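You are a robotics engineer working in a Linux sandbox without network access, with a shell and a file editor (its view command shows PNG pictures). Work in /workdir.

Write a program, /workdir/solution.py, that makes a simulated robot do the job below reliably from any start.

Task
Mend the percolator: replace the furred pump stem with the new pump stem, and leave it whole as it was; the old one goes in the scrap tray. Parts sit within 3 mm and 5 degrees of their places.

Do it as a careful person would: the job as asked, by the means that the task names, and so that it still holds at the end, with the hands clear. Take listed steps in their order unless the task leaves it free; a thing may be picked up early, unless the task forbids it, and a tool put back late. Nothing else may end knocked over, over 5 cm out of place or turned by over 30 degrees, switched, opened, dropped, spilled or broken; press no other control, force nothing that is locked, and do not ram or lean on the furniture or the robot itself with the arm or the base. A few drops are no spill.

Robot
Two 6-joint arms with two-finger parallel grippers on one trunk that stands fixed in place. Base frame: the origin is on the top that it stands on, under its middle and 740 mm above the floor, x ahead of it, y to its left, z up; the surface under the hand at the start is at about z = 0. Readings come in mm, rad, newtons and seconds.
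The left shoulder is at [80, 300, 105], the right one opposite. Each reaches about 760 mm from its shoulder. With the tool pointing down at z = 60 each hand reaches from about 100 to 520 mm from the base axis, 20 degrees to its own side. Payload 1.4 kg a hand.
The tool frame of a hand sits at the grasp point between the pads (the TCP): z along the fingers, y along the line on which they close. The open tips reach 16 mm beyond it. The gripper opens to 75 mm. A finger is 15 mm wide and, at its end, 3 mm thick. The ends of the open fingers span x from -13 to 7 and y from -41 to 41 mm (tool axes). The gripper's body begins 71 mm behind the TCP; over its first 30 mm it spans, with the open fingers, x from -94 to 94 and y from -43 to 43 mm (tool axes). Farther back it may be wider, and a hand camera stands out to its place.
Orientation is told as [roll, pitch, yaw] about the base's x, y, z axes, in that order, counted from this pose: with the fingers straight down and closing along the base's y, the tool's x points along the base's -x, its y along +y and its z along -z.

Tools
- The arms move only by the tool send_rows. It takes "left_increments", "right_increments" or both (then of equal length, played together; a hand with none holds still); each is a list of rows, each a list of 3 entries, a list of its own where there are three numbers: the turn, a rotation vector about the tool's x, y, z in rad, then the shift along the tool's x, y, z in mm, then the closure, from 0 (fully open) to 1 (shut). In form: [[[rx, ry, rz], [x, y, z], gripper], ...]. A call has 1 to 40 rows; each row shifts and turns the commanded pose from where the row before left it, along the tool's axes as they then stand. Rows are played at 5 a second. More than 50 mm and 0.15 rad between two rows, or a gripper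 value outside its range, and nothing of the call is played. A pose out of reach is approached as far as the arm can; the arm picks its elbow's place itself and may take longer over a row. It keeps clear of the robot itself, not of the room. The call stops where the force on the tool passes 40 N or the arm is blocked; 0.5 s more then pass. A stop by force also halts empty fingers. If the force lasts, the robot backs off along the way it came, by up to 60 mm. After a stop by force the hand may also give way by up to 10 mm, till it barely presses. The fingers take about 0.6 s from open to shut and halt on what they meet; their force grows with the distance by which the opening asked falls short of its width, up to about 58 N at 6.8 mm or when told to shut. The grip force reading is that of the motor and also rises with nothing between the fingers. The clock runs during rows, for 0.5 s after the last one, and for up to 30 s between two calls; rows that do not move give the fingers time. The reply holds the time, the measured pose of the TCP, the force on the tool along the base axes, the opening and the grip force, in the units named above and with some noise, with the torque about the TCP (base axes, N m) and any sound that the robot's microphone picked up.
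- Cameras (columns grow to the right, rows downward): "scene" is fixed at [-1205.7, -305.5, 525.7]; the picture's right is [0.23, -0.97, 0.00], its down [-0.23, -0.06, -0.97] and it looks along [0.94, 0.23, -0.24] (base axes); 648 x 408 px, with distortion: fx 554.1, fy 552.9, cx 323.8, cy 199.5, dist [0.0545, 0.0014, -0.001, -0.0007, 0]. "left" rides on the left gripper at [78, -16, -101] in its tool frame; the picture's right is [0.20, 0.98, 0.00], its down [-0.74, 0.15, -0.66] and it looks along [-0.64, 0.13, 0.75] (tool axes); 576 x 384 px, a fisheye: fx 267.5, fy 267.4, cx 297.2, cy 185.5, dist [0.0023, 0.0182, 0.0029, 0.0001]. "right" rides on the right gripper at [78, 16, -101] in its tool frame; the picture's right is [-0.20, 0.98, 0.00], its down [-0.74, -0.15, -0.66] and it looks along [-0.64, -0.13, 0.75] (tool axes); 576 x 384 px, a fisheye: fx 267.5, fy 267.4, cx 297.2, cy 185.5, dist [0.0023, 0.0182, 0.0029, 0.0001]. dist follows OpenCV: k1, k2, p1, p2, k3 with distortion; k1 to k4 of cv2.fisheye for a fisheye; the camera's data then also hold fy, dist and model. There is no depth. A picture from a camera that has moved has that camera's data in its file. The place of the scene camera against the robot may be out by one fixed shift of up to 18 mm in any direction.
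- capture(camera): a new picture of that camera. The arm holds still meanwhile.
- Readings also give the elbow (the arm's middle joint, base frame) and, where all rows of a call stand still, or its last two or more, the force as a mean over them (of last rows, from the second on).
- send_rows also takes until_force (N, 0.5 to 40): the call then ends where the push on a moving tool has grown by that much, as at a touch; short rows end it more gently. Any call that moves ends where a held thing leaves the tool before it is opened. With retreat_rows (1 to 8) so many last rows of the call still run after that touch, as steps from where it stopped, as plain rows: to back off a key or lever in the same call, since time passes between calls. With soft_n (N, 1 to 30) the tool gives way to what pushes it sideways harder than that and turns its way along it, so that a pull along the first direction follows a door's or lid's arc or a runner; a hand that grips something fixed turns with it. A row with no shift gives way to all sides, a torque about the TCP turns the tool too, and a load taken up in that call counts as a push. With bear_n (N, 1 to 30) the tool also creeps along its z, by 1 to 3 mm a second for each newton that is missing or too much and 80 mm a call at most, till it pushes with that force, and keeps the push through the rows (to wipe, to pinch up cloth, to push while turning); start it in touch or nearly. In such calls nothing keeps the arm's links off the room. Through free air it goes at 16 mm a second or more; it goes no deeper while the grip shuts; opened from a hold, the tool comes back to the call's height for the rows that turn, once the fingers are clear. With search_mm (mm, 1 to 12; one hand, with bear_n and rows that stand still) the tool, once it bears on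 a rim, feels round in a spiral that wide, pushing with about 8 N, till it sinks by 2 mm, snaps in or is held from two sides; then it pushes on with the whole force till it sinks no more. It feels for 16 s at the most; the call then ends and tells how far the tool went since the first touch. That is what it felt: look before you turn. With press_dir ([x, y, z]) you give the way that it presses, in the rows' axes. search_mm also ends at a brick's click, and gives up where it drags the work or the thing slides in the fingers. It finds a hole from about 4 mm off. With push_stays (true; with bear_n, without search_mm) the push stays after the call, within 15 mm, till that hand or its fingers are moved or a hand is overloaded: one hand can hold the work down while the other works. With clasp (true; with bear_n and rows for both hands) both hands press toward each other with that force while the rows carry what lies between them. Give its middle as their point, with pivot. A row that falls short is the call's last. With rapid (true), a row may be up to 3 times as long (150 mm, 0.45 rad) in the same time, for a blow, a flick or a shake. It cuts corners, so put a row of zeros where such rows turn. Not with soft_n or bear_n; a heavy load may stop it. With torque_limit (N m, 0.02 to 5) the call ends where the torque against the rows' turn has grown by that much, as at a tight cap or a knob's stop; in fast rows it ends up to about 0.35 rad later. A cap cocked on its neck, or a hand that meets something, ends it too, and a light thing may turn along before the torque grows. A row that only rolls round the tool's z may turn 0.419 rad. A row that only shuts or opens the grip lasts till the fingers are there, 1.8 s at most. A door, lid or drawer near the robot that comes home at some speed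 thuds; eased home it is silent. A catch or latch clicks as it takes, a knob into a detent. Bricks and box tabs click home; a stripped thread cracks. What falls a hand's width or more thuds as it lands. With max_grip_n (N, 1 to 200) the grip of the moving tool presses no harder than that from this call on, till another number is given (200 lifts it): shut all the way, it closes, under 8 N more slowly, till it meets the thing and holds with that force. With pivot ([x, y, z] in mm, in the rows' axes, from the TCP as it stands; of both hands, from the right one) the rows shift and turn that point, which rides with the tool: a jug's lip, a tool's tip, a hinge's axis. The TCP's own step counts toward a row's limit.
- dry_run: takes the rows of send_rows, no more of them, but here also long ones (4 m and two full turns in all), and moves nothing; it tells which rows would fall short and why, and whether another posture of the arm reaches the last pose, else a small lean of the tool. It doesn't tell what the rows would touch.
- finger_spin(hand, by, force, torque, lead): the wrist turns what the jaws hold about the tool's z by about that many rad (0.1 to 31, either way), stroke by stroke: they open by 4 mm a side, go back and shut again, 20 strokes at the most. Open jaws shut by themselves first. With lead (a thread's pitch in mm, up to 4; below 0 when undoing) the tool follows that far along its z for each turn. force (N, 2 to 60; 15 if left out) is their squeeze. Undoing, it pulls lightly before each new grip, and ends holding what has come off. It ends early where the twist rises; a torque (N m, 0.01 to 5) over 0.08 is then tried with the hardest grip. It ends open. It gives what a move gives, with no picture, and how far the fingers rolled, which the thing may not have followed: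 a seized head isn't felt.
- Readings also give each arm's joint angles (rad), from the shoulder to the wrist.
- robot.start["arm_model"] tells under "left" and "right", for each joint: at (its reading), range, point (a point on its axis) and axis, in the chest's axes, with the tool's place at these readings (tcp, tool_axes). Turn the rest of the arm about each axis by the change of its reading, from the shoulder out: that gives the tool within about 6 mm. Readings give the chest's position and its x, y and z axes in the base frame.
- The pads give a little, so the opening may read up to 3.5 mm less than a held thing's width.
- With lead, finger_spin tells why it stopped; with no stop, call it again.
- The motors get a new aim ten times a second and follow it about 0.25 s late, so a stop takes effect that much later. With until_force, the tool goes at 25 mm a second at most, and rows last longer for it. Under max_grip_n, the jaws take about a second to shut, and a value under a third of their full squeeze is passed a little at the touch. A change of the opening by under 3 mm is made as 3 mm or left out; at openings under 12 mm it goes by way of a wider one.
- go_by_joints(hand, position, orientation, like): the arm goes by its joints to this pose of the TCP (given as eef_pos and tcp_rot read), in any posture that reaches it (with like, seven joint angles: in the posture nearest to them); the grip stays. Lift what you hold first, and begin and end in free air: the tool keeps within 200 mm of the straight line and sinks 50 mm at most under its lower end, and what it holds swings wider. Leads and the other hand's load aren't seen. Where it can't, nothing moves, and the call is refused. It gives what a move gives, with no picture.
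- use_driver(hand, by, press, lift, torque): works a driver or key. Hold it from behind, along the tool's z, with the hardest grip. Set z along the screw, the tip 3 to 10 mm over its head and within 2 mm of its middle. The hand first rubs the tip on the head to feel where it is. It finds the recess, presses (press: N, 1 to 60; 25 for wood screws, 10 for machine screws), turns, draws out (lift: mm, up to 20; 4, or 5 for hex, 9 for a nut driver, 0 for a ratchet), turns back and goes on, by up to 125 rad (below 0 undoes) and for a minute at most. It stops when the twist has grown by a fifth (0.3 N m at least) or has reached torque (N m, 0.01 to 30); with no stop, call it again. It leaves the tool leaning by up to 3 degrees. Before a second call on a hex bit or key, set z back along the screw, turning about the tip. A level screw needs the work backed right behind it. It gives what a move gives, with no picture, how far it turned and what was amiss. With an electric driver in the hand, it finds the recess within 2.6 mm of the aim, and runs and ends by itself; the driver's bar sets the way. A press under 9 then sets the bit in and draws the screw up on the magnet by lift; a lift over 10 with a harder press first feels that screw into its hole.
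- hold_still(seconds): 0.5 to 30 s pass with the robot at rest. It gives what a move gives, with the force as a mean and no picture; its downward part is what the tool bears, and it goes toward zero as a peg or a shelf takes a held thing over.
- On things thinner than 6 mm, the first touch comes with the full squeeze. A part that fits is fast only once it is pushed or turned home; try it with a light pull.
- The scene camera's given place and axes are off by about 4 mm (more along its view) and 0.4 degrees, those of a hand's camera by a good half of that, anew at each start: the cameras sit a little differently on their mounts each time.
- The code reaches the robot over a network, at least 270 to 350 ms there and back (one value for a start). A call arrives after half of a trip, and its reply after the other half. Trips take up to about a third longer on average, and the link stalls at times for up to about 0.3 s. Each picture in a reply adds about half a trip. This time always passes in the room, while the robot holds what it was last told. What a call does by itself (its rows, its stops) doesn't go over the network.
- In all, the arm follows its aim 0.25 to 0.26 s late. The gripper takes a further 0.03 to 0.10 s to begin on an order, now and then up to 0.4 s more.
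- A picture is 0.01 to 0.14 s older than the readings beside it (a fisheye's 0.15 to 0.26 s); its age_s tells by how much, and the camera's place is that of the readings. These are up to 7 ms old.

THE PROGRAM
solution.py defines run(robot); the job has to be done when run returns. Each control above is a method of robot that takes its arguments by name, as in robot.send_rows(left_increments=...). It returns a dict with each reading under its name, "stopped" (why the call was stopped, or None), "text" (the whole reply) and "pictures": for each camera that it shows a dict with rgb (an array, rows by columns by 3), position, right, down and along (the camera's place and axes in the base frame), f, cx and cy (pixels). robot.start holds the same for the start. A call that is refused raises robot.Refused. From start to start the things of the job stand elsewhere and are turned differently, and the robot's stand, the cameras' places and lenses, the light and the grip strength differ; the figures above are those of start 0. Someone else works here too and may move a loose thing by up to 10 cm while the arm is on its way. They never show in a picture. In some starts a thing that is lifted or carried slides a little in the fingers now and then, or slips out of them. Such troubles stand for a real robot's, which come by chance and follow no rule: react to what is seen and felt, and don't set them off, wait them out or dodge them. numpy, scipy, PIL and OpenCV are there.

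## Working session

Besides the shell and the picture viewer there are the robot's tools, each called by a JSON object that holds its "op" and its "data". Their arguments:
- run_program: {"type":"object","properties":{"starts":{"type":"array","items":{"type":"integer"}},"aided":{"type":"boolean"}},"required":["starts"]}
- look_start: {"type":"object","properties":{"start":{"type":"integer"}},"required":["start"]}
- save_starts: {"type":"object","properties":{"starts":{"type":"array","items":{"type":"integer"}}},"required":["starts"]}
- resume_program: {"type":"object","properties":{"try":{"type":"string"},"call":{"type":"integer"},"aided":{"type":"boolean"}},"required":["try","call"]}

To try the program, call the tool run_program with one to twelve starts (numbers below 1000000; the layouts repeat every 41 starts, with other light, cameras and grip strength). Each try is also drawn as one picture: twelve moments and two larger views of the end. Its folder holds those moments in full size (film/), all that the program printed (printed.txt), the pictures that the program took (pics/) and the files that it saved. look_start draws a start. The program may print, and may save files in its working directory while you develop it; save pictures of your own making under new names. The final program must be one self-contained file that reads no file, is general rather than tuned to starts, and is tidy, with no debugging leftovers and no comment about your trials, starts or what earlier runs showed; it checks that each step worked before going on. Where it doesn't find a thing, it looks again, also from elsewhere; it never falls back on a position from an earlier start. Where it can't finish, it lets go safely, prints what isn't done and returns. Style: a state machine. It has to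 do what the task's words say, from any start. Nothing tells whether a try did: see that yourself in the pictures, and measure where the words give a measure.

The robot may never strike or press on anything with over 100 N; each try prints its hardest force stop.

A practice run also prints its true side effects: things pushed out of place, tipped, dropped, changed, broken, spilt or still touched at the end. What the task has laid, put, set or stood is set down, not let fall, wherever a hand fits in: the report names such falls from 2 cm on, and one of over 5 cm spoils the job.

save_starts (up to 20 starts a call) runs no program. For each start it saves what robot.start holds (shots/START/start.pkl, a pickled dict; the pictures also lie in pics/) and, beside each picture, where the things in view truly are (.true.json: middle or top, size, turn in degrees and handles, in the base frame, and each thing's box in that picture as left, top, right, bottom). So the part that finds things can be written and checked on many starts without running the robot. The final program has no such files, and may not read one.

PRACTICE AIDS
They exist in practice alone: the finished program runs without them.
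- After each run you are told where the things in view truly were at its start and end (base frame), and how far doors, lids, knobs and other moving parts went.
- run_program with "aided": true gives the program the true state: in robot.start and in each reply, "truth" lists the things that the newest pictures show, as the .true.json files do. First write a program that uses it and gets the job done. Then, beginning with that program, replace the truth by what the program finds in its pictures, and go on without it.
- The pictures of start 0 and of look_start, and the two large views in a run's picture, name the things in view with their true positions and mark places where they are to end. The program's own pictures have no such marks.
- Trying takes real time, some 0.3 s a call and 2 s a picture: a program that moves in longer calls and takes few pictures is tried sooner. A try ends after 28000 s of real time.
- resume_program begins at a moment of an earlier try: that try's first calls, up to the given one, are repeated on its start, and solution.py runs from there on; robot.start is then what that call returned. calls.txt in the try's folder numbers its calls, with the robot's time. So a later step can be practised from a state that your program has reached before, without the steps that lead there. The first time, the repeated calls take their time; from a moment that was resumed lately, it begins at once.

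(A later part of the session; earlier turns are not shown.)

```bash
cd /workdir && cat src/60_job*
```

```text
WORK_AREA = (np.array([230.0, 0.0, 0.0]), 420.0)  # middle and reach
FAR_DROP = 1.8  # mm by which things look lower from afar than from near by
SIDE_LEAD = -1.1  # mm inward of its host's axis at which a held part is aimed
NUDGES = [(0, 0), (-2.2, 0), (2.2, 0), (-4.4, 0), (4.4, 0), (0, 2.2), (0, -2.2), (0, 0)]  # mm outward, sideways


class Job:
    """The state machine: each state is a method that returns the next state."""

    MOST_TROUBLES = 14

    def __init__(self, robot):
        self.robot = robot
        self.arms = [Arm(robot, side) for side in ("left", "right")]
        self.bench = Bench(self.arms)
        self.planner = Planner(self.bench)
        self.pictures, self.clutter = [], {}
        self.move = None
        self.grip = None  # the held part's pose in the tool frame
        self.holder = None  # the arm that is at the pot's handle
        self.target = None  # where the held part's base is to end
        self.threaded = np.zeros(3)  # how the spring's stem looked from the hand that took the spring off it
        self.correction = np.zeros(3)
        self.nudges = 0
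        self.lid_failures = 0
        self.troubles = 0

    def run(self, state):
        while state is not None:
            try:
                state = state()
            except (Trouble, self.robot.Refused) as trouble:
                print(f"{state.__name__}: {trouble}")
                self.troubles += 1
                if isinstance(trouble, Slipped) and self.grip is not None:
                    self.lose_part()
                if state == self.give_up:
                    break
                state = self.recover if self.troubles <= self.MOST_TROUBLES + 3 else self.give_up
        undone = self.bench.undone()
        print("Not done: " + "; ".join(undone) if undone else "The percolator is mended.")

    # Moving about

    def carries(self, arm):
        return self.grip is not None and arm is self.move.arm

    def space(self, arm, other_pose=None):
        """The room for an arm and what it holds."""
        if self.grip is not None:
            self.move.part.place = self.move.arm.pose * self.grip
        if not self.carries(arm):
            return self.bench.space(arm, max(arm.width, 75 * (1 - arm.closure)), other_pose=other_pose)
        part = self.move.part
        held = self.grip.to_world(surface_points(part.shape.outline, 12.0))
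        return self.bench.space(arm, arm.width, gone=self.bench.with_riders(part), held=held, other_pose=other_pose)

    def travel(self, arm, goal):
        """Takes an arm, and what it holds, to goal on a clear way."""
        route = self.space(arm).route(arm.aim, goal, self.bench.pot.pose.p if self.carries(arm) else None)
        if route is None:
            raise Hemmed(f"the {arm.side} arm has no clear way")
        arm.move(*route, step=30)
        if length(arm.pose.p - goal.p) > 15:
            arm.aim = arm.pose
            raise Trouble(f"the {arm.side} arm didn't get through")
        arm.lag = arm.lag + 0.5 * (arm.aim.p - arm.pose.p)

    def park(self, arm):
        if arm is not self.holder and length(arm.aim.p - arm.rest.p) > 20:
            self.travel(arm, arm.rest)

    def holding_at(self, base):
        return self.move.holding(self.grip, base)

    def footing(self):
        return self.move.part.footing(self.move.arm.pose * self.grip)

    def hover(self):
        """How far over its grasp the hand is clear of the part's stack."""
        part = self.move.part
        return max(self.bench.top(part.root) + 12 - part.pose.p[2] - part.floor, 30)

    def clearance(self):
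        """How far over its seat the held part is clear of its host's stack."""
        move = self.move
        return self.bench.top(move.host.root) - move.end[2] + 14

    def shortfall(self):
        """How far over its seat the held part is."""
        return (self.move.arm.pose * self.grip).p[2] - self.target[2]

    def let_go_of_pot(self):
        arm, self.holder = self.holder, None
        arm.grip(HANDLE_OPENING)
        arm.move(self.move.brace.shifted(-45 * self.move.brace.R[:, 2]), step=12)
        self.park(arm)

    # Looking

    def look(self, arm):
        picture = arm.look()
        if self.grip is not None:
            self.move.part.place = self.move.arm.pose * self.grip
        return picture

    def views(self, arm, point, pitch, sought=()):
        """Pictures of the parts sought at a point from one place after another, by this arm and then by the other."""
        for looker in (arm, self.bench.other(arm)):
            if looker is self.holder:
                continue
            self.park(self.bench.other(looker))
            if not self.carries(looker):
                looker.closure = 0.0
            held = self.bench.with_riders(self.move.part) if self.carries(looker) else []
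            used = []
            for pose in view_poses(self.space(looker), point, pitch, self.bench.screens([*sought, *held])):
                if len(used) < 3 and all(length(pose.p - place) > 70 for place in used):
                    used.append(pose.p)
                    try:
                        self.travel(looker, pose)
                    except Hemmed:
                        continue
                    yield self.look(looker)

    def look_across(self, arm, pose, sideways):
        """Two pictures from either side of a pose and a little behind it; they tell how far off a thing is."""
        level = unit(np.cross(pose.R[:, 1], UP))
        space, pictures = self.space(arm), []
        for side in np.array([-1, 1]) * (1 if np.cross(level, pose.p - arm.aim.p)[2] > 0 else -1):
            choices = [pose.shifted(side * share * sideways * np.cross(UP, level) - back * level)
                       for share in (1, 0.7, 0.4, 0) for back in (35, 15, -5)]
            ease = np.minimum(space.ease([[choice] for choice in choices]), 8)
            self.travel(arm, choices[np.argmax(ease)])
            pictures.append(self.look(arm))
        return pictures

    def mark_of(self, part):
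        """What shows best where a part is: the lid on a closed pot, else the lowest part of its stack."""
        bench = self.bench
        return bench.lid if part.root is bench.pot and bench.lid.host is bench.pot else part.root

    def follow(self, part, pictures, reach=130):
        """Seeks a part's stack round its last place and notes where it is. Tells whether it was found."""
        bench, root, mark = self.bench, part.root, self.mark_of(part)
        if root.fallen or root is bench.spring:
            pose = bench.sight(root, root.shape.middle(root.place), reach, pictures[-1])
            if pose is not None and length(root.shape.middle(pose) - root.shape.middle(root.place)) > 8:
                root.place = pose
            return pose is not None
        rise = 0 if mark is root else mark.seat
        floor = TRAY_FLOOR * bench.in_tray(root)
        pose, share, _ = search_standing(mark.shape, [floor + rise], root.place.p, reach, pictures,
                                         bench.screens(bench.with_riders(root)), bench.taken(root), lean=0.02)
        moved = length(pose.p[:2] - root.place.p[:2]) > 15
        if share < FOUND + 0.1 * moved:
            return False
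        root.place = upright(pose.p - rise * UP)
        if moved and root is bench.pot:
            self.follow_handle(pictures, 60)
        return True

    def follow_handle(self, pictures, degrees):
        bench = self.bench
        found, dark = find_handle(bench.pot.place, pictures, bench.handle_bearing + np.radians(span(degrees, 1)))
        if dark > 0.5:
            bench.handle_bearing = found

    def find(self, arm, part):
        """Looks for a part's stack until a picture shows it. Returns that picture."""
        bench, mark, pictures = self.bench, self.mark_of(part), []
        point = mark.shape.middle(mark.pose) if mark.fallen else mark.pose.p + mark.shape.rings[0, 1] * UP
        for picture in self.views(arm, point, part.pitch, bench.with_riders(part.root)):
            if self.follow(part, [picture]):
                return picture
            pictures.append(picture)
        if part.root is bench.pot and pictures and self.follow(part, pictures, 300):
            return best_views(mark.shape, mark.pose, pictures, (), 1)[0]
        part.root.lost = part.root is not bench.pot
        raise Trouble(f"the {part.name} isn't to be seen")

    def seen_twice(self, part, picture):
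        """The pose in which this picture and one from elsewhere both show a lost part, or None."""
        pose = self.bench.sight(part, picture.camera.p, 450, picture)
        if pose is None:
            return None
        middle = part.shape.middle(pose)
        views = self.views(picture.arm, middle, 20, self.bench.with_riders(part))
        for other in itertools.islice((view for view in views if length(view.camera.p - picture.camera.p) > 50), 2):
            pose = self.bench.sight(part, middle, 30, other)
            if pose is not None and length(part.shape.middle(pose) - middle) < 12:
                return pose
        return None

    def find_tray(self, arm):
        """Sees that the tray is in its place, or else where it is now. Tells whether it was in its place."""
        bench, pictures = self.bench, []
        for picture in self.views(arm, bench.tray.p, 30):
            if tray_shows(bench.tray, picture, bench.screens()):
                return True
            pictures.append(picture)
            pose, red = find_tray(bench.tray.p, 130, pictures, bench.screens())
            if len(pictures) > 1 and red > 0.8:
                bench.tray = pose
                return False
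        raise Trouble("the tray isn't to be seen")

    def measure(self, part, pictures):
        """Fits a part that is about where it was thought to be; a thin one gets its height from its host."""
        screens = self.bench.screens([part])
        lean = 0.02 if len(pictures) > 1 else 0.003
        if part.host is not None and part.shape.radius < 40:
            guess = self.measure(part.host, pictures) * upright(part.seat * UP)
            if part.shape is SPRING:
                return guess
            pose, share = fit_standing(part.shape, guess, pictures, screens, 20 if part.astray else 3, 0, lean)
            return pose if share > FOUND else guess
        if part.fallen or part.shape is SPRING:
            pose = self.bench.sight(part, part.shape.middle(part.place), 30, pictures[-1])
            if pose is None:
                raise Moved(f"the {part.name} isn't where it was")
            part.place = pose if len(pictures) == 1 else fit_spring(SPRING.middle(pose), pictures, screens)[0]
            return part.place
        pose, share = fit_standing(part.shape, part.pose, pictures, screens, lean=lean)
        if share < FOUND + 0.1:
            self.follow(part, pictures, 30)
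            pose, share = fit_standing(part.shape, part.pose, pictures, screens, lean=0.03)
        if share < FOUND:
            raise Moved(f"the {part.name} isn't where it was")
        if part.host is None:
            part.place = upright(pose.p)
        return pose

    def check_grip(self, picture):
        """Notes how the held part sits in the fingers."""
        arm, part = self.move.arm, self.move.part
        if arm.width < part.width - 4:
            raise Slipped(f"the {part.name} isn't in the hand")
        if part.shape is not SPRING:
            pose, share = fit_held(part.shape, picture.tool * self.grip, picture, picture.tool.to_world([0, 0, part.pad]))
            if share > FOUND:
                self.grip = picture.tool.inverse() * pose
        part.place = picture.tool * self.grip

    def off_stem(self, stem):
        """How far the held spring looks to be from a stem's collar, outward and sideways."""
        picture = self.look(self.move.arm)
        pose, _ = fit_standing(STEM, stem.pose, [picture], (), 10, 5, 0.03)
        apart = (picture.tool * self.grip).p - pose.to_world(self.move.part.seat * UP)
        return at_height(turn([0, 0, -bearing(picture.tool.R[:, 2])]) @ apart, 0)

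    def lose_part(self):
        """Notes where a part that slipped may have landed: back on its old host, on a new one or anywhere."""
        bench, move = self.bench, self.move
        part, base = move.part, self.footing()
        host, mouth = (bench.pot, 30) if part.shape is STEM else (move.host, 12)
        if part.host is None and host is not None and length((base - host.pose.p)[:2]) < mouth:
            part.host = host
        for rider in bench.with_riders(part):
            rider.place, rider.astray = upright(at_height(base, 0)), rider.host is not None
        self.grip, part.lost = None, part.host is None

    # States

    def survey(self):
        """Each arm looks round from above, which also shows how its joints differ from their readings."""
        for arm in self.arms:
            arm.move(Pose(at_height(arm.pose.p - [25, 0, 0], 165), pointing(0, 15)), arm.posed(*SURVEY_VIEWS[0]))
            pictures = []
            for _ in range(2):
                for view in SURVEY_VIEWS:
                    arm.move(arm.posed(*np.add(view, (8, 0, 15, 5, 0, 0) if len(pictures) >= len(SURVEY_VIEWS) else 0)), step=35)
                    pictures.append(arm.look())
                features = track_features(pictures)
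                arm.mount, error = calibrate(arm.chain, arm.read_mount, pictures, features)
                if error < SOUND_ERROR:
                    break
            for picture in pictures:
                arm.locate(picture)
            self.pictures += pictures
            self.clutter[arm] = feature_cloud(pictures, features) - arm.chain.shift
            arm.aim = arm.pose
            arm.move(*[arm.posed(angle, 220, 220, 22) for angle in (20, -10, -35)], arm.rest, step=35)
        return self.level

    def level(self):
        """Lets the arms agree with each other, and with the heights at which the lid and the new stem stand."""
        own = [[picture for picture in self.pictures if picture.arm is arm] for arm in self.arms]
        errors, screens = [], []
        for shape, z in ((LID, self.bench.lid.seat), (STEM, 0)):
            pose, share, _ = max((search_standing(shape, [z, z - 8, z + 8], *WORK_AREA, pictures, screens, screens)
                                  for pictures in own), key=lambda find: find[2])
            if share > FOUND:
                errors.append([sighting_error(shape, upright(at_height(pose.p, z)), pictures, screens) for pictures in own])
                screens = [(POT, upright(at_height(pose.p, 0)))]
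        apart = [left - right for left, right in errors if left is not None and right is not None]
        for i, arm in enumerate(self.arms):
            heights = [pair[i][2] for pair in errors if pair[i] is not None]
            arm.chain.shift = arm.chain.shift + at_height((i - 0.5) * np.mean(apart or [np.zeros(3)], axis=0),
                                                          -np.mean(heights or [0]) - FAR_DROP)
< truncated lines 301-302 >
...ure in own[i]:
                arm.locate(picture)
        return self.locate

    def locate(self):
        """Finds the pot, the new stem and the tray in the pictures so far."""
        bench, pictures = self.bench, self.pictures
        pose, share, _ = search_standing(LID, [bench.lid.seat], *WORK_AREA, pictures)
        if share < FOUND:
            return self.look_round
        bench.pot.place = upright(at_height(pose.p, 0))
        bench.handle_bearing, dark = find_handle(bench.pot.place, pictures, np.radians(np.arange(0, 360, 2)))
        screens = bench.screens([bench.new])
        pose, share, _ = search_standing(STEM, [0], *WORK_AREA, pictures, screens, [(POT, bench.pot.place)])
        tray, red = find_tray(*WORK_AREA, pictures, screens)
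        if share < FOUND or dark < 0.4 or red < 0.7:
            return self.look_round
        bench.new.place, bench.tray = upright(at_height(pose.p, 0)), tray
        bench.map_table(pictures, np.concatenate([cloud + arm.chain.shift for arm, cloud in self.clutter.items()]))
        return self.choose

    def look_round(self):
        """Takes more pictures, from other places than before."""
        self.troubles += 4
        if self.troubles > self.MOST_TROUBLES:
            raise Trouble("the pot, the new stem or the tray isn't to be seen")
        self.pictures = self.pictures if self.troubles <= 4 else []
        for arm in self.arms:
            angles = np.arange(-25, 90, 25) + self.troubles
            for angle in angles:
                arm.move(arm.posed(angle, 160 + 4 * self.troubles, 200, 12 + self.troubles / 2), step=35)
                self.pictures.append(arm.look())
            arm.move(*[arm.posed(angle, 200, 215, 20) for angle in angles[::-1]], arm.rest, step=35)
        return self.level

    def choose(self):
        if self.troubles > self.MOST_TROUBLES:
            return self.finish
        if any(part.lost for part in self.bench.parts):
            return self.seek
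        self.planner.least_ease = max(6 - self.troubles, 1)
        self.move = self.planner.next_move()
        if self.move is None:
            return self.finish
        self.troubles += self.move.rights
        return self.approach if self.move.brace is None else self.reach_handle

    def seek(self):
        """Looks over the table for a lost part, first where it is likeliest to be."""
        bench = self.bench
        part = next(part for part in bench.parts[::-1] if part.lost)
        riders, centre = bench.with_riders(part), at_height((part.place or part.pose).p, 0)
        chart = Chart(centre, 450, 8.0)
        chance = bench.open_table(chart, part) * np.exp(-np.linalg.norm(chart.points - centre, axis=-1) / 110)
        for _ in range(14):
            point = chart.peaks(chance * spread_over(chance, np.hypot(*chart.stencil(70)) < 70), 1, 0)[0]
            chance[np.linalg.norm(chart.points - point, axis=-1) < 50] *= 0.3
            arm = min(self.arms, key=lambda arm: length(point - arm.base))
            for picture in itertools.islice(self.views(arm, point, 20, riders), 1):
                pose = self.seen_twice(part, picture)
                if pose is not None:
                    part.place, part.host, part.lost, part.astray = pose, None, False, False
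                    return self.choose
                chance[ndimage.binary_erosion(in_view(chart.points, picture, bench.screens(riders)), iterations=2)
                       & (np.linalg.norm(chart.points - picture.camera.p, axis=-1) < 450)] *= 0.1
        self.troubles += 4
        part.lost = part.host is None
        raise Trouble(f"the {part.name} isn't to be found")

    def reach_handle(self):
        """The other hand goes to the pot's handle, since the lid is a push fit."""
        bench, move = self.bench, self.move
        arm, before = bench.other(move.arm), bench.pot.place.p
        picture = self.find(arm, bench.lid)
        if length(bench.pot.place.p - before) > 15:
            return self.choose
        self.follow_handle([picture], 16)
        move.brace = self.planner.handle_grasp(arm, move.grasp(bench.lid.pose))
        self.park(move.arm)
        arm.closure = 1 - HANDLE_OPENING / 75
        self.travel(arm, move.brace.shifted(-45 * move.brace.R[:, 2]))
        shifts = span(20, 1)[:, None] * move.brace.R[:, 1]
        weights, dark = darkest(bench.bar_middles(HANDLE[5:10]) + shifts[:, None], [arm.look()], bench.pot.place)
        if dark > 0.5:
            move.brace = move.brace.shifted(weights @ shifts)
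        arm.settle(move.brace.shifted(-45 * move.brace.R[:, 2]), 1.5)
        self.holder = arm
        return self.take_handle

    def take_handle(self):
        bench, move, arm = self.bench, self.move, self.holder
        before = bench.pot.place.p
        self.find(move.arm, bench.lid)
        if length(bench.pot.place.p - before) > 18:
            raise Moved("the pot isn't where it was")
        if arm.feel(move.brace, 6, 8) > 10:
            raise Trouble("the hand met something at the handle")
        arm.settle(arm.aim, 1.5)
        arm.grip(0, 30)
        if not 10 < arm.width < 26:
            raise Trouble("the hand missed the handle")
        return self.grasp

    def approach(self):
        """Sees that the part is still in its place."""
        part = self.move.part
        before = part.pose.p
        self.find(self.move.arm, part)
        return self.choose if length(part.pose.p - before) > 25 or part.fallen != self.move.fallen else self.grasp

    def grasp(self):
        move = self.move
        arm, part = move.arm, move.part
        self.park(self.bench.other(arm))
        arm.closure = 0.0
        if move.rights:
            arm.grip(part.opening)
        over = move.grasp(part.pose).shifted(self.hover() * UP)
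        if part.shape is SPRING and not move.rights:
            pictures = self.look_across(arm, over.shifted(10 * UP), 50)
        else:
            self.travel(arm, over)
            pictures = [arm.look()]
        try:
            pose = self.measure(part, pictures)
        except Moved:
            part.missed()
            raise
        if part.fallen != move.fallen:
            raise Moved(f"the {part.name} isn't as it looked")
        grasp = move.grasp(pose)
        arm.closure = 1 - part.opening / 75
        arm.settle(grasp.shifted(self.hover() * UP), 1.5)
        if arm.feel(grasp, 5, 6) > 3:
            raise Trouble(f"the hand met something at the {part.name}")
        arm.settle(arm.aim, 0.8)
        arm.grip(0, part.force)
        if not -3 < arm.width - part.width < 3 + 6 * part.fallen:
            part.missed()
            raise Trouble(f"the fingers closed to {arm.width:.0f} mm on the {part.name}")
        self.grip = arm.pose.inverse() * (pose if part.fallen else upright(pose.p))
        self.grip.p[1] = 0
        if part.shape is SPRING:
            self.threaded = np.zeros(3) if part.host is None else self.off_stem(part.host)
        return self.lift

    def lift(self):
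        bench, arm, part = self.bench, self.move.arm, self.move.part
        start, rise = arm.aim, self.planner.lift(part, part.pose.p, part.host)
        if arm.feel(start.shifted(rise * UP), 25 if part is bench.lid else 8, 6) > 5:
            arm.feel(start, 5, 4)
            self.grip = None
            raise Trouble(f"the {part.name} doesn't come off")
        part.host, part.astray = None, False
        self.check_grip(arm.look())
        if self.holder is not None:
            self.let_go_of_pot()
        self.nudges, self.correction = 0, np.zeros(3)
        return self.set_down if self.move.host is None else self.align

    def set_down(self):
        bench, move = self.bench, self.move
        arm = move.arm
        if move.spot[2] > 0 and not self.find_tray(arm):
            move.spot = at_height(bench.tray.p, TRAY_FLOOR)
        self.park(bench.other(arm))
        self.travel(arm, self.holding_at(move.spot + 45 * UP))
        self.check_grip(arm.look())
        arm.move(self.holding_at(move.spot + 16 * UP), step=12)
        short = arm.feel(self.holding_at(move.spot - 22 * UP), 4, 3, slack=30)
        if short >= 30:
            self.check_grip(arm.look())
        if not short or self.footing()[2] > move.spot[2] + 10:
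            bench.block(move.spot)
            raise Trouble(f"the {move.part.name} didn't meet the table")
        return self.release

    def align(self):
        """Holds the part over its host, and measures both in the same pictures."""
        bench, move = self.bench, self.move
        arm, part, host = move.arm, move.part, move.host
        top = bench.top(host.root)
        self.park(bench.other(arm))
        over = self.holding_at(at_height(host.pose.p, top + (15 if part.shape is STEM else 27)))
        pictures = self.look_across(arm, over, part.shape.radius + 43)
        self.check_grip(pictures[-1])
        try:
            pose = self.measure(host, pictures)
        except Moved:
            return self.find_host
        if host.shape is STEM:
            self.target = pose.to_world(STEM.height * UP) + (part.seat - STEM.height) * UP
        else:
            self.target = at_height(pose.to_world(POT.height * UP), pose.p[2] + part.seat)
        return self.seat

    def find_host(self):
        """The host has been moved: looks for it, and plans the rest of the move anew."""
        move = self.move
        self.troubles += 1
        if self.troubles > self.MOST_TROUBLES:
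            raise Trouble(f"the {move.host.name} can't be made out")
        self.find(self.bench.other(move.arm), move.host)
        self.move = self.planner.again(move)
        return self.set_down if self.move.host is None else self.align

    def seat(self):
        """Lowers the part by feel."""
        bench, move = self.bench, self.move
        arm, part = move.arm, move.part
        nudge = np.add(NUDGES[self.nudges], (part.lead, SIDE_LEAD)) * [1, arm.inward]
        target = self.target + self.correction + turn([0, 0, arm.outward(self.target) + move.give_swing]) @ [*nudge, 0]
        clear = self.clearance()
        entry = 12 if part.shape is STEM else clear - 9
        arm.settle(self.holding_at(target + clear * UP), 1.0, step=10)
        arm.heard = ""
        if not arm.feel(self.holding_at(target + entry * UP), 5, 8 if part.shape is STEM else 4):
            arm.settle(arm.aim, 0.5)
            arm.feel(self.holding_at(target - 8 * UP), 3, 2, slack=12)
        if 5.5 <= self.shortfall() < 22:
            self.check_grip(arm.look())
        short = self.shortfall()
        if part is bench.lid and (short < 7 or "snap" in arm.heard):
            return self.press_lid
        if part is bench.spring and short < SPRING.height:
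            miss = self.off_stem(move.host) - self.threaded
            if length(miss) < 7:
                return self.release
            self.correction = self.correction - 5 * turn([0, 0, bearing(arm.aim.R[:, 2])]) @ unit(miss)
        elif -6.5 < short < 5.5:
            return self.release
        return self.back_off

    def back_off(self):
        """Lifts a part that is blocked, for another try."""
        arm = self.move.arm
        self.nudges += 1
        arm.move(arm.aim.shifted((self.clearance() - self.shortfall()) * UP), step=6)
        if self.nudges == len(NUDGES):
            raise Trouble(f"the {self.move.part.name} doesn't go on")
        return self.align

    def press_lid(self):
        """Pushes the lid till it is heard to snap home.

        A lid that cocks leans the way it has to go. If a level one fails twice, the stem under it is seated anew.
        """
        arm, lid = self.move.arm, self.bench.lid
        touch = arm.pose
        for force in (22, 31):
            if "snap" not in arm.heard:
                arm.feel(touch.shifted(-0.8 * force * UP), force, 2, slack=30)
            arm.move(arm.pose.shifted(1.5 * UP), step=8)
            if "snap" in arm.heard:
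                return self.release
            self.check_grip(arm.look())
            if lean_of(lid.place.R[:, 2]) > 2.5:
                self.correction = self.correction + 3 * unit(at_height(lid.place.R[:, 2], 0))
                return self.back_off
        self.troubles += 2
        self.lid_failures += 1
        lid.astray = True
        self.bench.new.astray = self.lid_failures % 2 == 0
        return self.release

    def release(self):
        move = self.move
        arm, part = move.arm, move.part
        part.place, part.host = arm.pose * self.grip, move.host
        if not part.fallen:
            part.place = upright(self.footing())
        self.grip = None
        arm.grip(part.opening)
        if part.shape is SPRING and part.host is not None:
            arm.grip(0, part.force)
            if arm.width < part.width - 3:
                part.astray = part.lost = True
            arm.grip(part.opening)
        arm.move(arm.aim.shifted(max(self.bench.top(part.root) + 29 - arm.aim.p[2], 30) * UP), step=10)
        return self.check

    def check(self):
        """Sees that the part is where it was put."""
        arm, part = self.move.arm, self.move.part
        picture = self.find(arm, part)
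        if part.host is not None and part.shape is not SPRING:
            pose, share = fit_standing(part.shape, part.pose, [picture], self.bench.screens([part]), 4, 4, 0.05)
            if share < 0.3 or length(pose.p - part.pose.p) > 8:
                part.astray = True
                raise Trouble(f"the {part.name} isn't in its seat")
        return self.choose

    def recover(self):
        """Gets the hands clear; a part that is still held is put aside."""
        move = self.move
        if move is None:
            return self.choose if self.bench.tray else self.locate
        arm = move.arm
        self.planner.snags.append(move.grasp(move.part.pose) if self.grip is None else self.holding_at(move.end))
        if self.grip is None and arm.closure > 1 - move.part.opening / 75:
            arm.grip(move.part.opening)
        if self.holder is not None:
            self.let_go_of_pot()
        if arm.aim.p[2] < 170:
            arm.feel(Pose(at_height(arm.aim.p, 175), arm.aim.R), 10, 10)
        if self.grip is None:
            return self.choose
        if not move.rights:
            self.move = self.planner.aside(move.part, [arm], [arm], move)
        return self.set_down

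    def give_up(self):
        """Lowers what is held till it rests, lets go and lifts the hands."""
        for arm in self.arms:
            if self.carries(arm):
                arm.feel(arm.pose.shifted(-(self.footing()[2] + 10) * UP), 4, 5)
            if self.carries(arm) or arm is self.holder:
                arm.grip(arm.width + 24)
            if arm.pose.p[2] < 170:
                arm.feel(Pose(at_height(arm.pose.p, 175), arm.aim.R), 10, 10)
        return None

    def finish(self):
        for arm in self.arms:
            self.park(arm)
        return None


def run(robot):
    job = Job(robot)
    job.run(job.survey)
```

```bash
cd /workdir && cat src/00_head.py src/26_parts.py src/30_arm.py src/40_room.py
```

```text
"""Replaces the pump stem of a percolator."""

import itertools
from functools import cached_property

import cv2
import numpy as np
from scipy import ndimage
from scipy.sparse import coo_matrix
from scipy.sparse.csgraph import connected_components
from scipy.spatial import cKDTree
from scipy.spatial.transform import Rotation

# The gripper in the tool frame (mm); a finger's y counts from its pad.
FINGERTIP_CORNERS = np.array([[5.7, -39.5, 16.0], [5.7, 39.5, 16.0]])
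FINGER_SOLIDS = [
    [(6, 0, 16), (6, 3, 16), (-4, 0, 16), (-4, 2, 16), (7, 0, 0), (7, 6, 0), (-13, 0, 0), (-13, 3, 0)],
    [(7, 0, 0), (7, 6, 0), (-13, 0, 0), (11, 0, -52), (11, 25, -52), (-62, 0, -58), (11, 25, -70), (11, 0, -70)],
]
PALM_SOLID = [(x, y, z) for x in (-45, 34) for y in (-46, 46) for z in (-71, -100)]
# Balls (x, y, z, radius) that cover a finger, and the rest of the hand.
FINGER_BALLS = np.array([(1, 2, 11, 5), (-3, 3, 0, 9), (-8, 5, -15, 13), (-2, 10, -33, 13), (-24, 6, -33, 13),
                         (-1, 12, -55, 15), (-28, 10, -55, 15), (-54, 6, -58, 15), (-80, 4, -67, 13)], float)
HAND_BALLS = np.array([(x, y, -88, 22) for x in (-26, 16) for y in (-28, 28)]
                      + [(0, 0, z, 34) for z in (-118, -150, -186)] + [(55, 0, -120, 16), (86, 0, -110, 28)], float)
# The pole between the arms, as (radius, height) corners, and the plate under each arm.
POLE = [(50, 0), (50, 45), (38, 50), (38, 100), (22, 110), (22, 600)]
BASE_PLATE = (70.0, 200.0, 15.0)

UP = np.array([0.0, 0.0, 1.0])
FINGERS_DOWN = np.diag([-1.0, 1.0, -1.0])

FOUND = 0.5  # the share of a shape's edges that has to fit a picture
SOUND_ERROR = 0.55  # pixels by which features may miss after a good calibration
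SURVEY_VIEWS = [  # degrees inward, radius, height, pitch, swing, roll
    (0, 270, 230, 25, 0, 0), (-40, 220, 210, 15, 0, 0), (-10, 200, 205, 15, 0, -25), (20, 260, 260, 35, -25, 20),
    (30, 200, 205, 15, 0, 0), (45, 270, 235, 25, 25, -25), (55, 200, 280, 40, 0, 0), (60, 190, 205, 15, 0, 25),
    (85, 180, 205, 15, 0, 0), (35, 280, 225, 22, 0, 0)]
POT = Shape(outline=[(0, 0), (57, 0), (52.3, 124), (49.2, 124), (53, 4), (0, 4)], rings=[(52.4, 122.4), (49.2, 124)])
LID = Shape(outline=[(0, 0), (49, 0), (49, 6), (53.7, 6), (53.7, 7), (35, 15), (14, 20), (14.5, 40), (11, 46), (0, 47)],
            rings=[(53.7, 7), (11.1, 45.3)], sides=[(14.3, 22, 14.5, 38)])
SPREADER = Shape(outline=[(0, 0), (43.2, 0), (43.2, 1), (10.2, 6), (10.2, 14.2), (0, 14.2)],
                 rings=[(43.2, 1), (10.1, 14), (3.9, 14)], sides=[(10.1, 8, 10.1, 13.5)])
BASKET = Shape(outline=[(0, 0), (43.1, 0), (43.1, 38.2), (42.1, 39.2), (40.3, 39.2), (40.3, 2.7), (6.8, 2.7),
                        (6.8, 38.7), (0, 39)],
               rings=[(43.1, 38.4), (40.1, 39), (6.9, 38.7), (3.8, 39), (43.1, 1), (40.1, 2.7)],
               sides=[(6.8, 8, 6.8, 37), (43.1, 4, 43.1, 36)])
STEM = Shape(outline=[(0, 0), (30, 0), (30, 2.5), (18, 9), (3.5, 13), (3.5, 53), (8, 53), (8, 55), (3.5, 55),
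                      (3.5, 136.3), (0, 136.3)],
             rings=[(30.1, 2.5), (8, 53.7), (3.2, 136.3)], sides=[(3.5, 15, 3.5, 50), (3.5, 73, 3.5, 134)])
SPRING = Shape(outline=[(0, 0), (6.8, 0), (6.8, 16), (0, 16)], rings=[(6.5, 15.5), (6.5, 0.5)], sides=[(7, 1, 7, 15)])

# Middle lines of the pot's handle and spout (mm from its axis towards the handle, height).
HANDLE = np.array([(66, 112), (76, 112), (87, 112), (94, 107), (98, 101), (98, 90), (97, 80), (96, 70), (96, 59),
                   (95, 48), (91, 42), (85, 37), (76, 35), (67, 34)], float)
SPOUT = np.linspace((-58, 65), (-87, 118), 8)
BEAD = Shape(outline=[(0, -8), (8, -8), (8, 8), (0, 8)], rings=[])  # a short piece of either
TRAY_SIZE = (200.0, 110.0, 28.0)
TRAY_FLOOR = 4.0
HANDLE_OPENING = 44.0
class Trouble(Exception):
    """A step didn't come off."""


class Moved(Trouble):
    """A thing isn't where it was last seen."""


class Hemmed(Trouble):
    """An arm has no clear way."""


class Slipped(Trouble):
    """The held part is gone."""


class Arm:
    """One arm with its camera. Poses are true ones, save those named read."""

    def __init__(self, robot, side):
        self.robot, self.side = robot, side
        start = robot.start
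        chest = Pose(start["chest position"], orthonormal(np.transpose(start["chest axes"])))
        self.chain = Chain(start["arm_model"][side], chest)
        self.base = self.chain.base
        self.inward = -np.sign(self.base[1])
        self.take_readings(start)
        self.read_mount = self.read_pose.inverse() * Picture(start["pictures"][side]).read_pose
        self.mount = self.read_mount
        self.command = self.read_pose
        self.lag = np.zeros(3)
        self.aim = self.pose
        self.closure = 0.0
        self.heard = ""
        self.rest = self.posed(-52, 300, 220, 25)

    def take_readings(self, reply):
        def reading(name):
            return np.array(reply[f"{self.side}_{name}"], float)
        self.read_pose = Pose(reading("eef_pos"),
                              Rotation.from_euler("xyz", reading("tcp_rot")).as_matrix() @ FINGERS_DOWN)
        self.q = reading("joint angles")[Chain.JOINTS]
        self.force = reading("contact_force")
        self.width, self.squeeze = float(reading("width")), float(reading("grip_force"))

    @property
    def pose(self):
        return self.chain.true_pose(self.read_pose, self.q)

    def spot(self, angle, radius, z):
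        """A point so many degrees inward from straight ahead of the arm's base."""
        return at_height(self.base + radius * heading(self.inward * np.radians(angle)), z)

    def posed(self, angle, radius, z, pitch, swing=0, roll=0):
        """The pose at that spot; swing and roll are degrees inward."""
        point = self.spot(angle, radius, z)
        return Pose(point, pointing(self.outward(point) + self.inward * np.radians(swing), pitch, self.inward * roll))

    def outward(self, point):
        return bearing(point - self.base)

    def look(self):
        picture = Picture(self.robot.capture(camera=self.side)["pictures"][self.side])
        picture.q, picture.arm = self.q, self
        self.locate(picture)
        picture.mask_own_hand(self.width)
        return picture

    def locate(self, picture):
        picture.tool = self.chain.true_pose(picture.read_pose * self.read_mount.inverse(), picture.q)
        picture.camera = picture.tool * self.mount

    def commands_for(self, poses):
        p, R, _, _ = self.chain.frames(self.chain.solve(poses)[0])
        return [Pose(place + self.lag, axes) for place, axes in zip(p, R)]

    def rows_for(self, commands):
        steps = [a.inverse() * b for a, b in zip([self.command] + commands, commands)]
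        return [[turn_of(step.R).tolist(), step.p.tolist(), self.closure] for step in steps]

    def play(self, commands, **options):
        """Sends one call of rows and keeps track of the commanded pose."""
        reply = self.robot.send_rows(**{f"{self.side}_increments": self.rows_for(commands)}, **options)
        self.take_readings(reply)
        if "on the row's line" in reply["text"]:
            self.command = nearest_along([self.command] + commands, self.read_pose.p)
        elif reply["stopped"] or "out of reach" in reply["text"] or "now the measured" in reply["text"]:
            self.command, self.lag = self.read_pose, np.zeros(3)
        else:
            self.command = commands[-1]
        self.heard += "".join(line for line in reply["text"].splitlines() if line.startswith("heard"))
        if "left the tool" in reply["text"]:
            self.aim = self.pose
            raise Slipped(f"something slipped from the {self.side} hand")
        return reply

    def move(self, *goals, step=25.0, **options):
        """Goes through the goals on straight lines. Returns the last reply."""
        commands = [self.command]
        for command in self.commands_for(in_steps([self.aim, *goals], step)):
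            commands += in_steps([commands[-1], command], 45.0, 0.14)
        for i in range(1, len(commands), 40):
            reply = self.play(commands[i:i + 40], **options)
            if reply["stopped"] or self.command is not commands[i:i + 40][-1]:
                break
        self.aim = goals[-1] if self.command is commands[-1] else self.pose
        return reply

    def settle(self, goal, tolerance, step=25.0):
        """Goes to the goal and takes out what the soft joints leave of the way; for use in free air."""
        if goal is not self.aim:
            self.move(goal, step=step)
        for share in (0.9, 0.6, 0.6, 0.6):
            miss = goal.p - self.pose.p
            if not tolerance < length(miss) < 12 or goal is not self.aim:
                break
            self.lag = self.lag + share * miss
            self.move(goal)
        if length(goal.p - self.pose.p) > tolerance + 3:
            raise Trouble(f"the {self.side} hand doesn't get to its place")

    def feel(self, goal, force, step, slack=0.0):
        """Goes to the goal until something bears against the hand. Returns how far it stays from there.

        The joints' friction can feel like a touch, so a stop farther off than slack has to come twice.
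        """
        short = np.inf
        while self.move(goal, step=step, until_force=force)["stopped"]:
            self.aim = Pose(self.pose.p, goal.R)
            before, short = short, length(goal.p - self.pose.p)
            if short < slack or before - short < 1.5:
                return short
        return 0.0 if self.aim is goal else length(goal.p - self.pose.p)

    def grip(self, opening, force=None):
        """Opens to so many mm, or with 0 shuts with that force."""
        self.closure = 1 - opening / 75
        options = {} if force is None else {"max_grip_n": force}
        return self.play([self.command] * (2 if force is None else 4), **options)


def in_steps(poses, step, angle=0.1):
    """The poses after the first, with more between them where they lie far apart."""
    result = []
    for a, b in zip(poses, poses[1:]):
        count = int(max(1, np.ceil(length(b.p - a.p) / step), np.ceil(a.angle_to(b) / angle)))
        result += [a.towards(b, i / count) for i in range(1, count)] + [b]
    return result


def nearest_along(poses, point):
    """The pose on the way through the poses that is nearest to the point."""
    shares = [np.dot(point - a.p, b.p - a.p) / max(length(b.p - a.p) ** 2, 1e-9) for a, b in zip(poses, poses[1:])]
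    return min((a.towards(b, np.clip(share, 0, 1)) for a, b, share in zip(poses, poses[1:], shares)),
               key=lambda pose: length(pose.p - point))
def surface_points(profile, spacing=6.0):
    """Points on the surface that a line of (radius, height) corners sweeps round the z axis."""
    points = []
    for a, b in zip(profile, profile[1:]):
        for r, z in np.linspace(a, b, int(np.hypot(b[0] - a[0], b[1] - a[1]) / spacing) + 2):
            angles = np.linspace(0, 2 * np.pi, int(2 * np.pi * r / spacing) + 1, endpoint=False)
            points.append(np.stack([r * np.cos(angles), r * np.sin(angles), np.full(len(angles), z)], axis=1))
    return np.concatenate(points)


def arm_balls(arm, q, width):
    """Middles (for each row of joint angles) and radii of balls that cover an arm, the fingers first."""
    p, R, joints, _ = arm.chain.frames(q)
    fingers = [FINGER_BALLS * [1, side, 1, 1] + [0, side * width / 2, 0, 0] for side in (-1, 1)]
    hand = np.concatenate(fingers + [HAND_BALLS])
    shares = np.linspace(0, 1, 7)[:, None]
    links = [joints[:, j, None] + shares * (joints[:, j + 1] - joints[:, j])[:, None] for j in (1, 2)]
    middles = np.concatenate([p[:, None] + hand[:, :3] @ R.transpose(0, 2, 1), joints[:, 4:5], *links], axis=1)
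    return middles + arm.chain.shift, np.concatenate([hand[:, 3], np.full(15, 38.0)])


class Space:
    """Tells how freely an arm, and what it holds, passes between the things round it."""

    WIDE = 25.0  # mm of clearance that need no bettering

    def __init__(self, arm, width, other, other_pose, points, near=(), held=None):
        """points are obstacles; near are those that the fingers and the held thing may touch."""
        self.arm, self.width, self.held = arm, width, held
        self.far_tree = cKDTree(points)
        self.near_tree = cKDTree(near) if len(near) else None
        q = other.chain.solve([other_pose])[0]
        middles, self.other_radii = arm_balls(other, q + other.chain.slack(q), other.width)
        self.other_middles = middles[0]
        self.other_radii[-14:-7] += 25  # the robot keeps wide of an upper arm

    def margins(self, poses):
        """The clearance in mm and the room of the joints in rad at each pose."""
        chain = self.arm.chain
        q, room = chain.solve(poses)
        middles, radii = arm_balls(self.arm, q + chain.slack(q), self.width)
        body = np.arange(len(radii)) >= 2 * len(FINGER_BALLS)
        clear = self.gaps(self.far_tree, middles, radii)
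        clear = np.minimum(clear, (middles[:, body, 2] - radii[body]).min(axis=1))
        if self.near_tree is not None:
            clear = np.minimum(clear, self.gaps(self.near_tree, middles[:, body], radii[body]))
        camera = 2 * len(FINGER_BALLS) + len(HAND_BALLS) - 1
        own = np.linalg.norm(middles[:, camera, None] - middles[:, -14:], axis=2).min(axis=1) - radii[camera] - 38
        clear = np.minimum(clear, own + 6)
        if self.held is not None:
            points = np.array([pose.to_world(self.held) for pose in poses])
            clear = np.minimum(clear, self.gaps(self.far_tree, points, np.zeros(len(self.held))))
            clear = np.minimum(clear, points[..., 2].min(axis=1))
            middles = np.concatenate([middles, points[:, ::4]], axis=1)
            radii = np.concatenate([radii, np.full(len(self.held[::4]), 5.0)])
        apart = np.linalg.norm(middles[:, :, None] - self.other_middles, axis=3) - radii[:, None] - self.other_radii
        return np.minimum(clear, apart.min(axis=(1, 2)) - 8), room

    @staticmethod
    def gaps(tree, middles, radii):
        return (np.minimum(tree.query(middles, distance_upper_bound=80)[0], 80) - radii).min(axis=1)

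    def ease(self, choices):
        """For each list of poses, the least clearance, lessened where a joint is near its end."""
        clear, room = self.margins([pose for poses in choices for pose in poses])
        ease = np.minimum(np.minimum(clear, self.WIDE), np.where(room > 0.03, room * 150, -50))
        return np.array([part.min() for part in np.split(ease, np.cumsum([len(c) for c in choices])[:-1])])

    def arc(self, a, b):
        """Poses from a to b, swinging round the arm's base."""
        base = self.arm.base
        angles = [self.arm.outward(a.p), self.arm.outward(b.p)]
        ends = [Pose(turn([0, 0, -angle]) @ (end.p - base), turn([0, 0, -angle]) @ end.R)
                for angle, end in zip(angles, (a, b))]
        way = length(ends[1].p - ends[0].p) + abs(angles[1] - angles[0]) * max(ends[0].p[0], ends[1].p[0])
        count = int(max(1, np.ceil(way / 22), np.ceil(a.angle_to(b) / 0.1)))
        return [Pose(base, turn([0, 0, angles[0] + share * (angles[1] - angles[0])])) * ends[0].towards(ends[1], share)
                for share in np.arange(1, count) / count] + [b]

    def detours(self, start, goal):
        """Corners of ways from start to goal. A part that is carried upright stays so."""
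        yield [goal]
        steady = self.held is not None and max(start.R[2, 0], goal.R[2, 0]) < -0.01
        lowest = max(start.p[2], goal.p[2])
        for z in [lowest] + [z for z in range(80, 380, 30) if z > lowest + 10]:
            tops = [Pose(at_height(end.p, z), end.R) for end in (start, goal)]
            yield [*tops, goal]
            yield [Pose(at_height(start.p, z), start.R if steady else goal.R), goal]
            for radius in (190, 250, 320, 400):
                moved = []
                for top in tops:
                    angle = self.arm.outward(top.p)
                    swing = bearing(-top.R[:, 0] * [1, 1, 0] + top.R[:, 2] * [1, 1, 0])
                    axes = turn([0, 0, angle - swing]) @ top.R if steady else pointing(angle, max(20, z / 8))
                    moved.append(Pose(at_height(self.arm.base + radius * heading(angle), z), axes))
                yield [*moved, goal]
                yield [tops[0], *moved, tops[1], goal]
                yield [tops[0].towards(start, 0.6), *moved, tops[1].towards(goal, 0.6), goal]

    def route(self, start, goal, shunned=None):
        """Poses along the shortest way that is clear, or else along the clearest, or None.

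        If it can, the way doesn't lead over the point shunned.
        """
        def way_length(corners):
            return sum(length(b.p - a.p) + 40 * a.angle_to(b) for a, b in zip([start] + corners, corners))

        at_ends, (start_room, _) = self.margins([start, goal])
        at_ends, least_room = np.minimum(at_ends, self.WIDE) - 2, min(0.02, start_room - 0.02)
        best, best_lack = None, np.inf
        for corners in sorted(self.detours(start, goal), key=way_length):
            poses = [pose for a, b in zip([start] + corners, corners) for pose in self.arc(a, b)]
            clear, room = self.margins(poses)
            places = np.array([pose.p for pose in poses])
            from_ends = np.linalg.norm(places[:, None] - [start.p, goal.p], axis=2)
            wanted = np.minimum((at_ends + 0.15 * from_ends).min(axis=1), self.WIDE - 3)
            lack = np.max(wanted - clear)
            if shunned is not None:
                off = np.linalg.norm(np.vstack([places, [start.p, goal.p]])[:, :2] - shunned[:2], axis=1)
                lack = max(lack, 0.12 * (min(115, *off[-2:] - 5) - off.min()))
            if room.min() > least_room and np.all(clear > np.minimum(wanted, 6)) and lack < best_lack:
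                best, best_lack = poses, lack
                if lack <= 0:
                    break
        return best


def box_points(pose, size, spacing=10.0):
    """Points on the top of a box that stands at pose."""
    x, y = np.meshgrid(span(size[0] / 2, spacing), span(size[1] / 2, spacing))
    return pose.to_world(np.stack([x.ravel(), y.ravel(), np.full(x.size, size[2])], axis=1))
```

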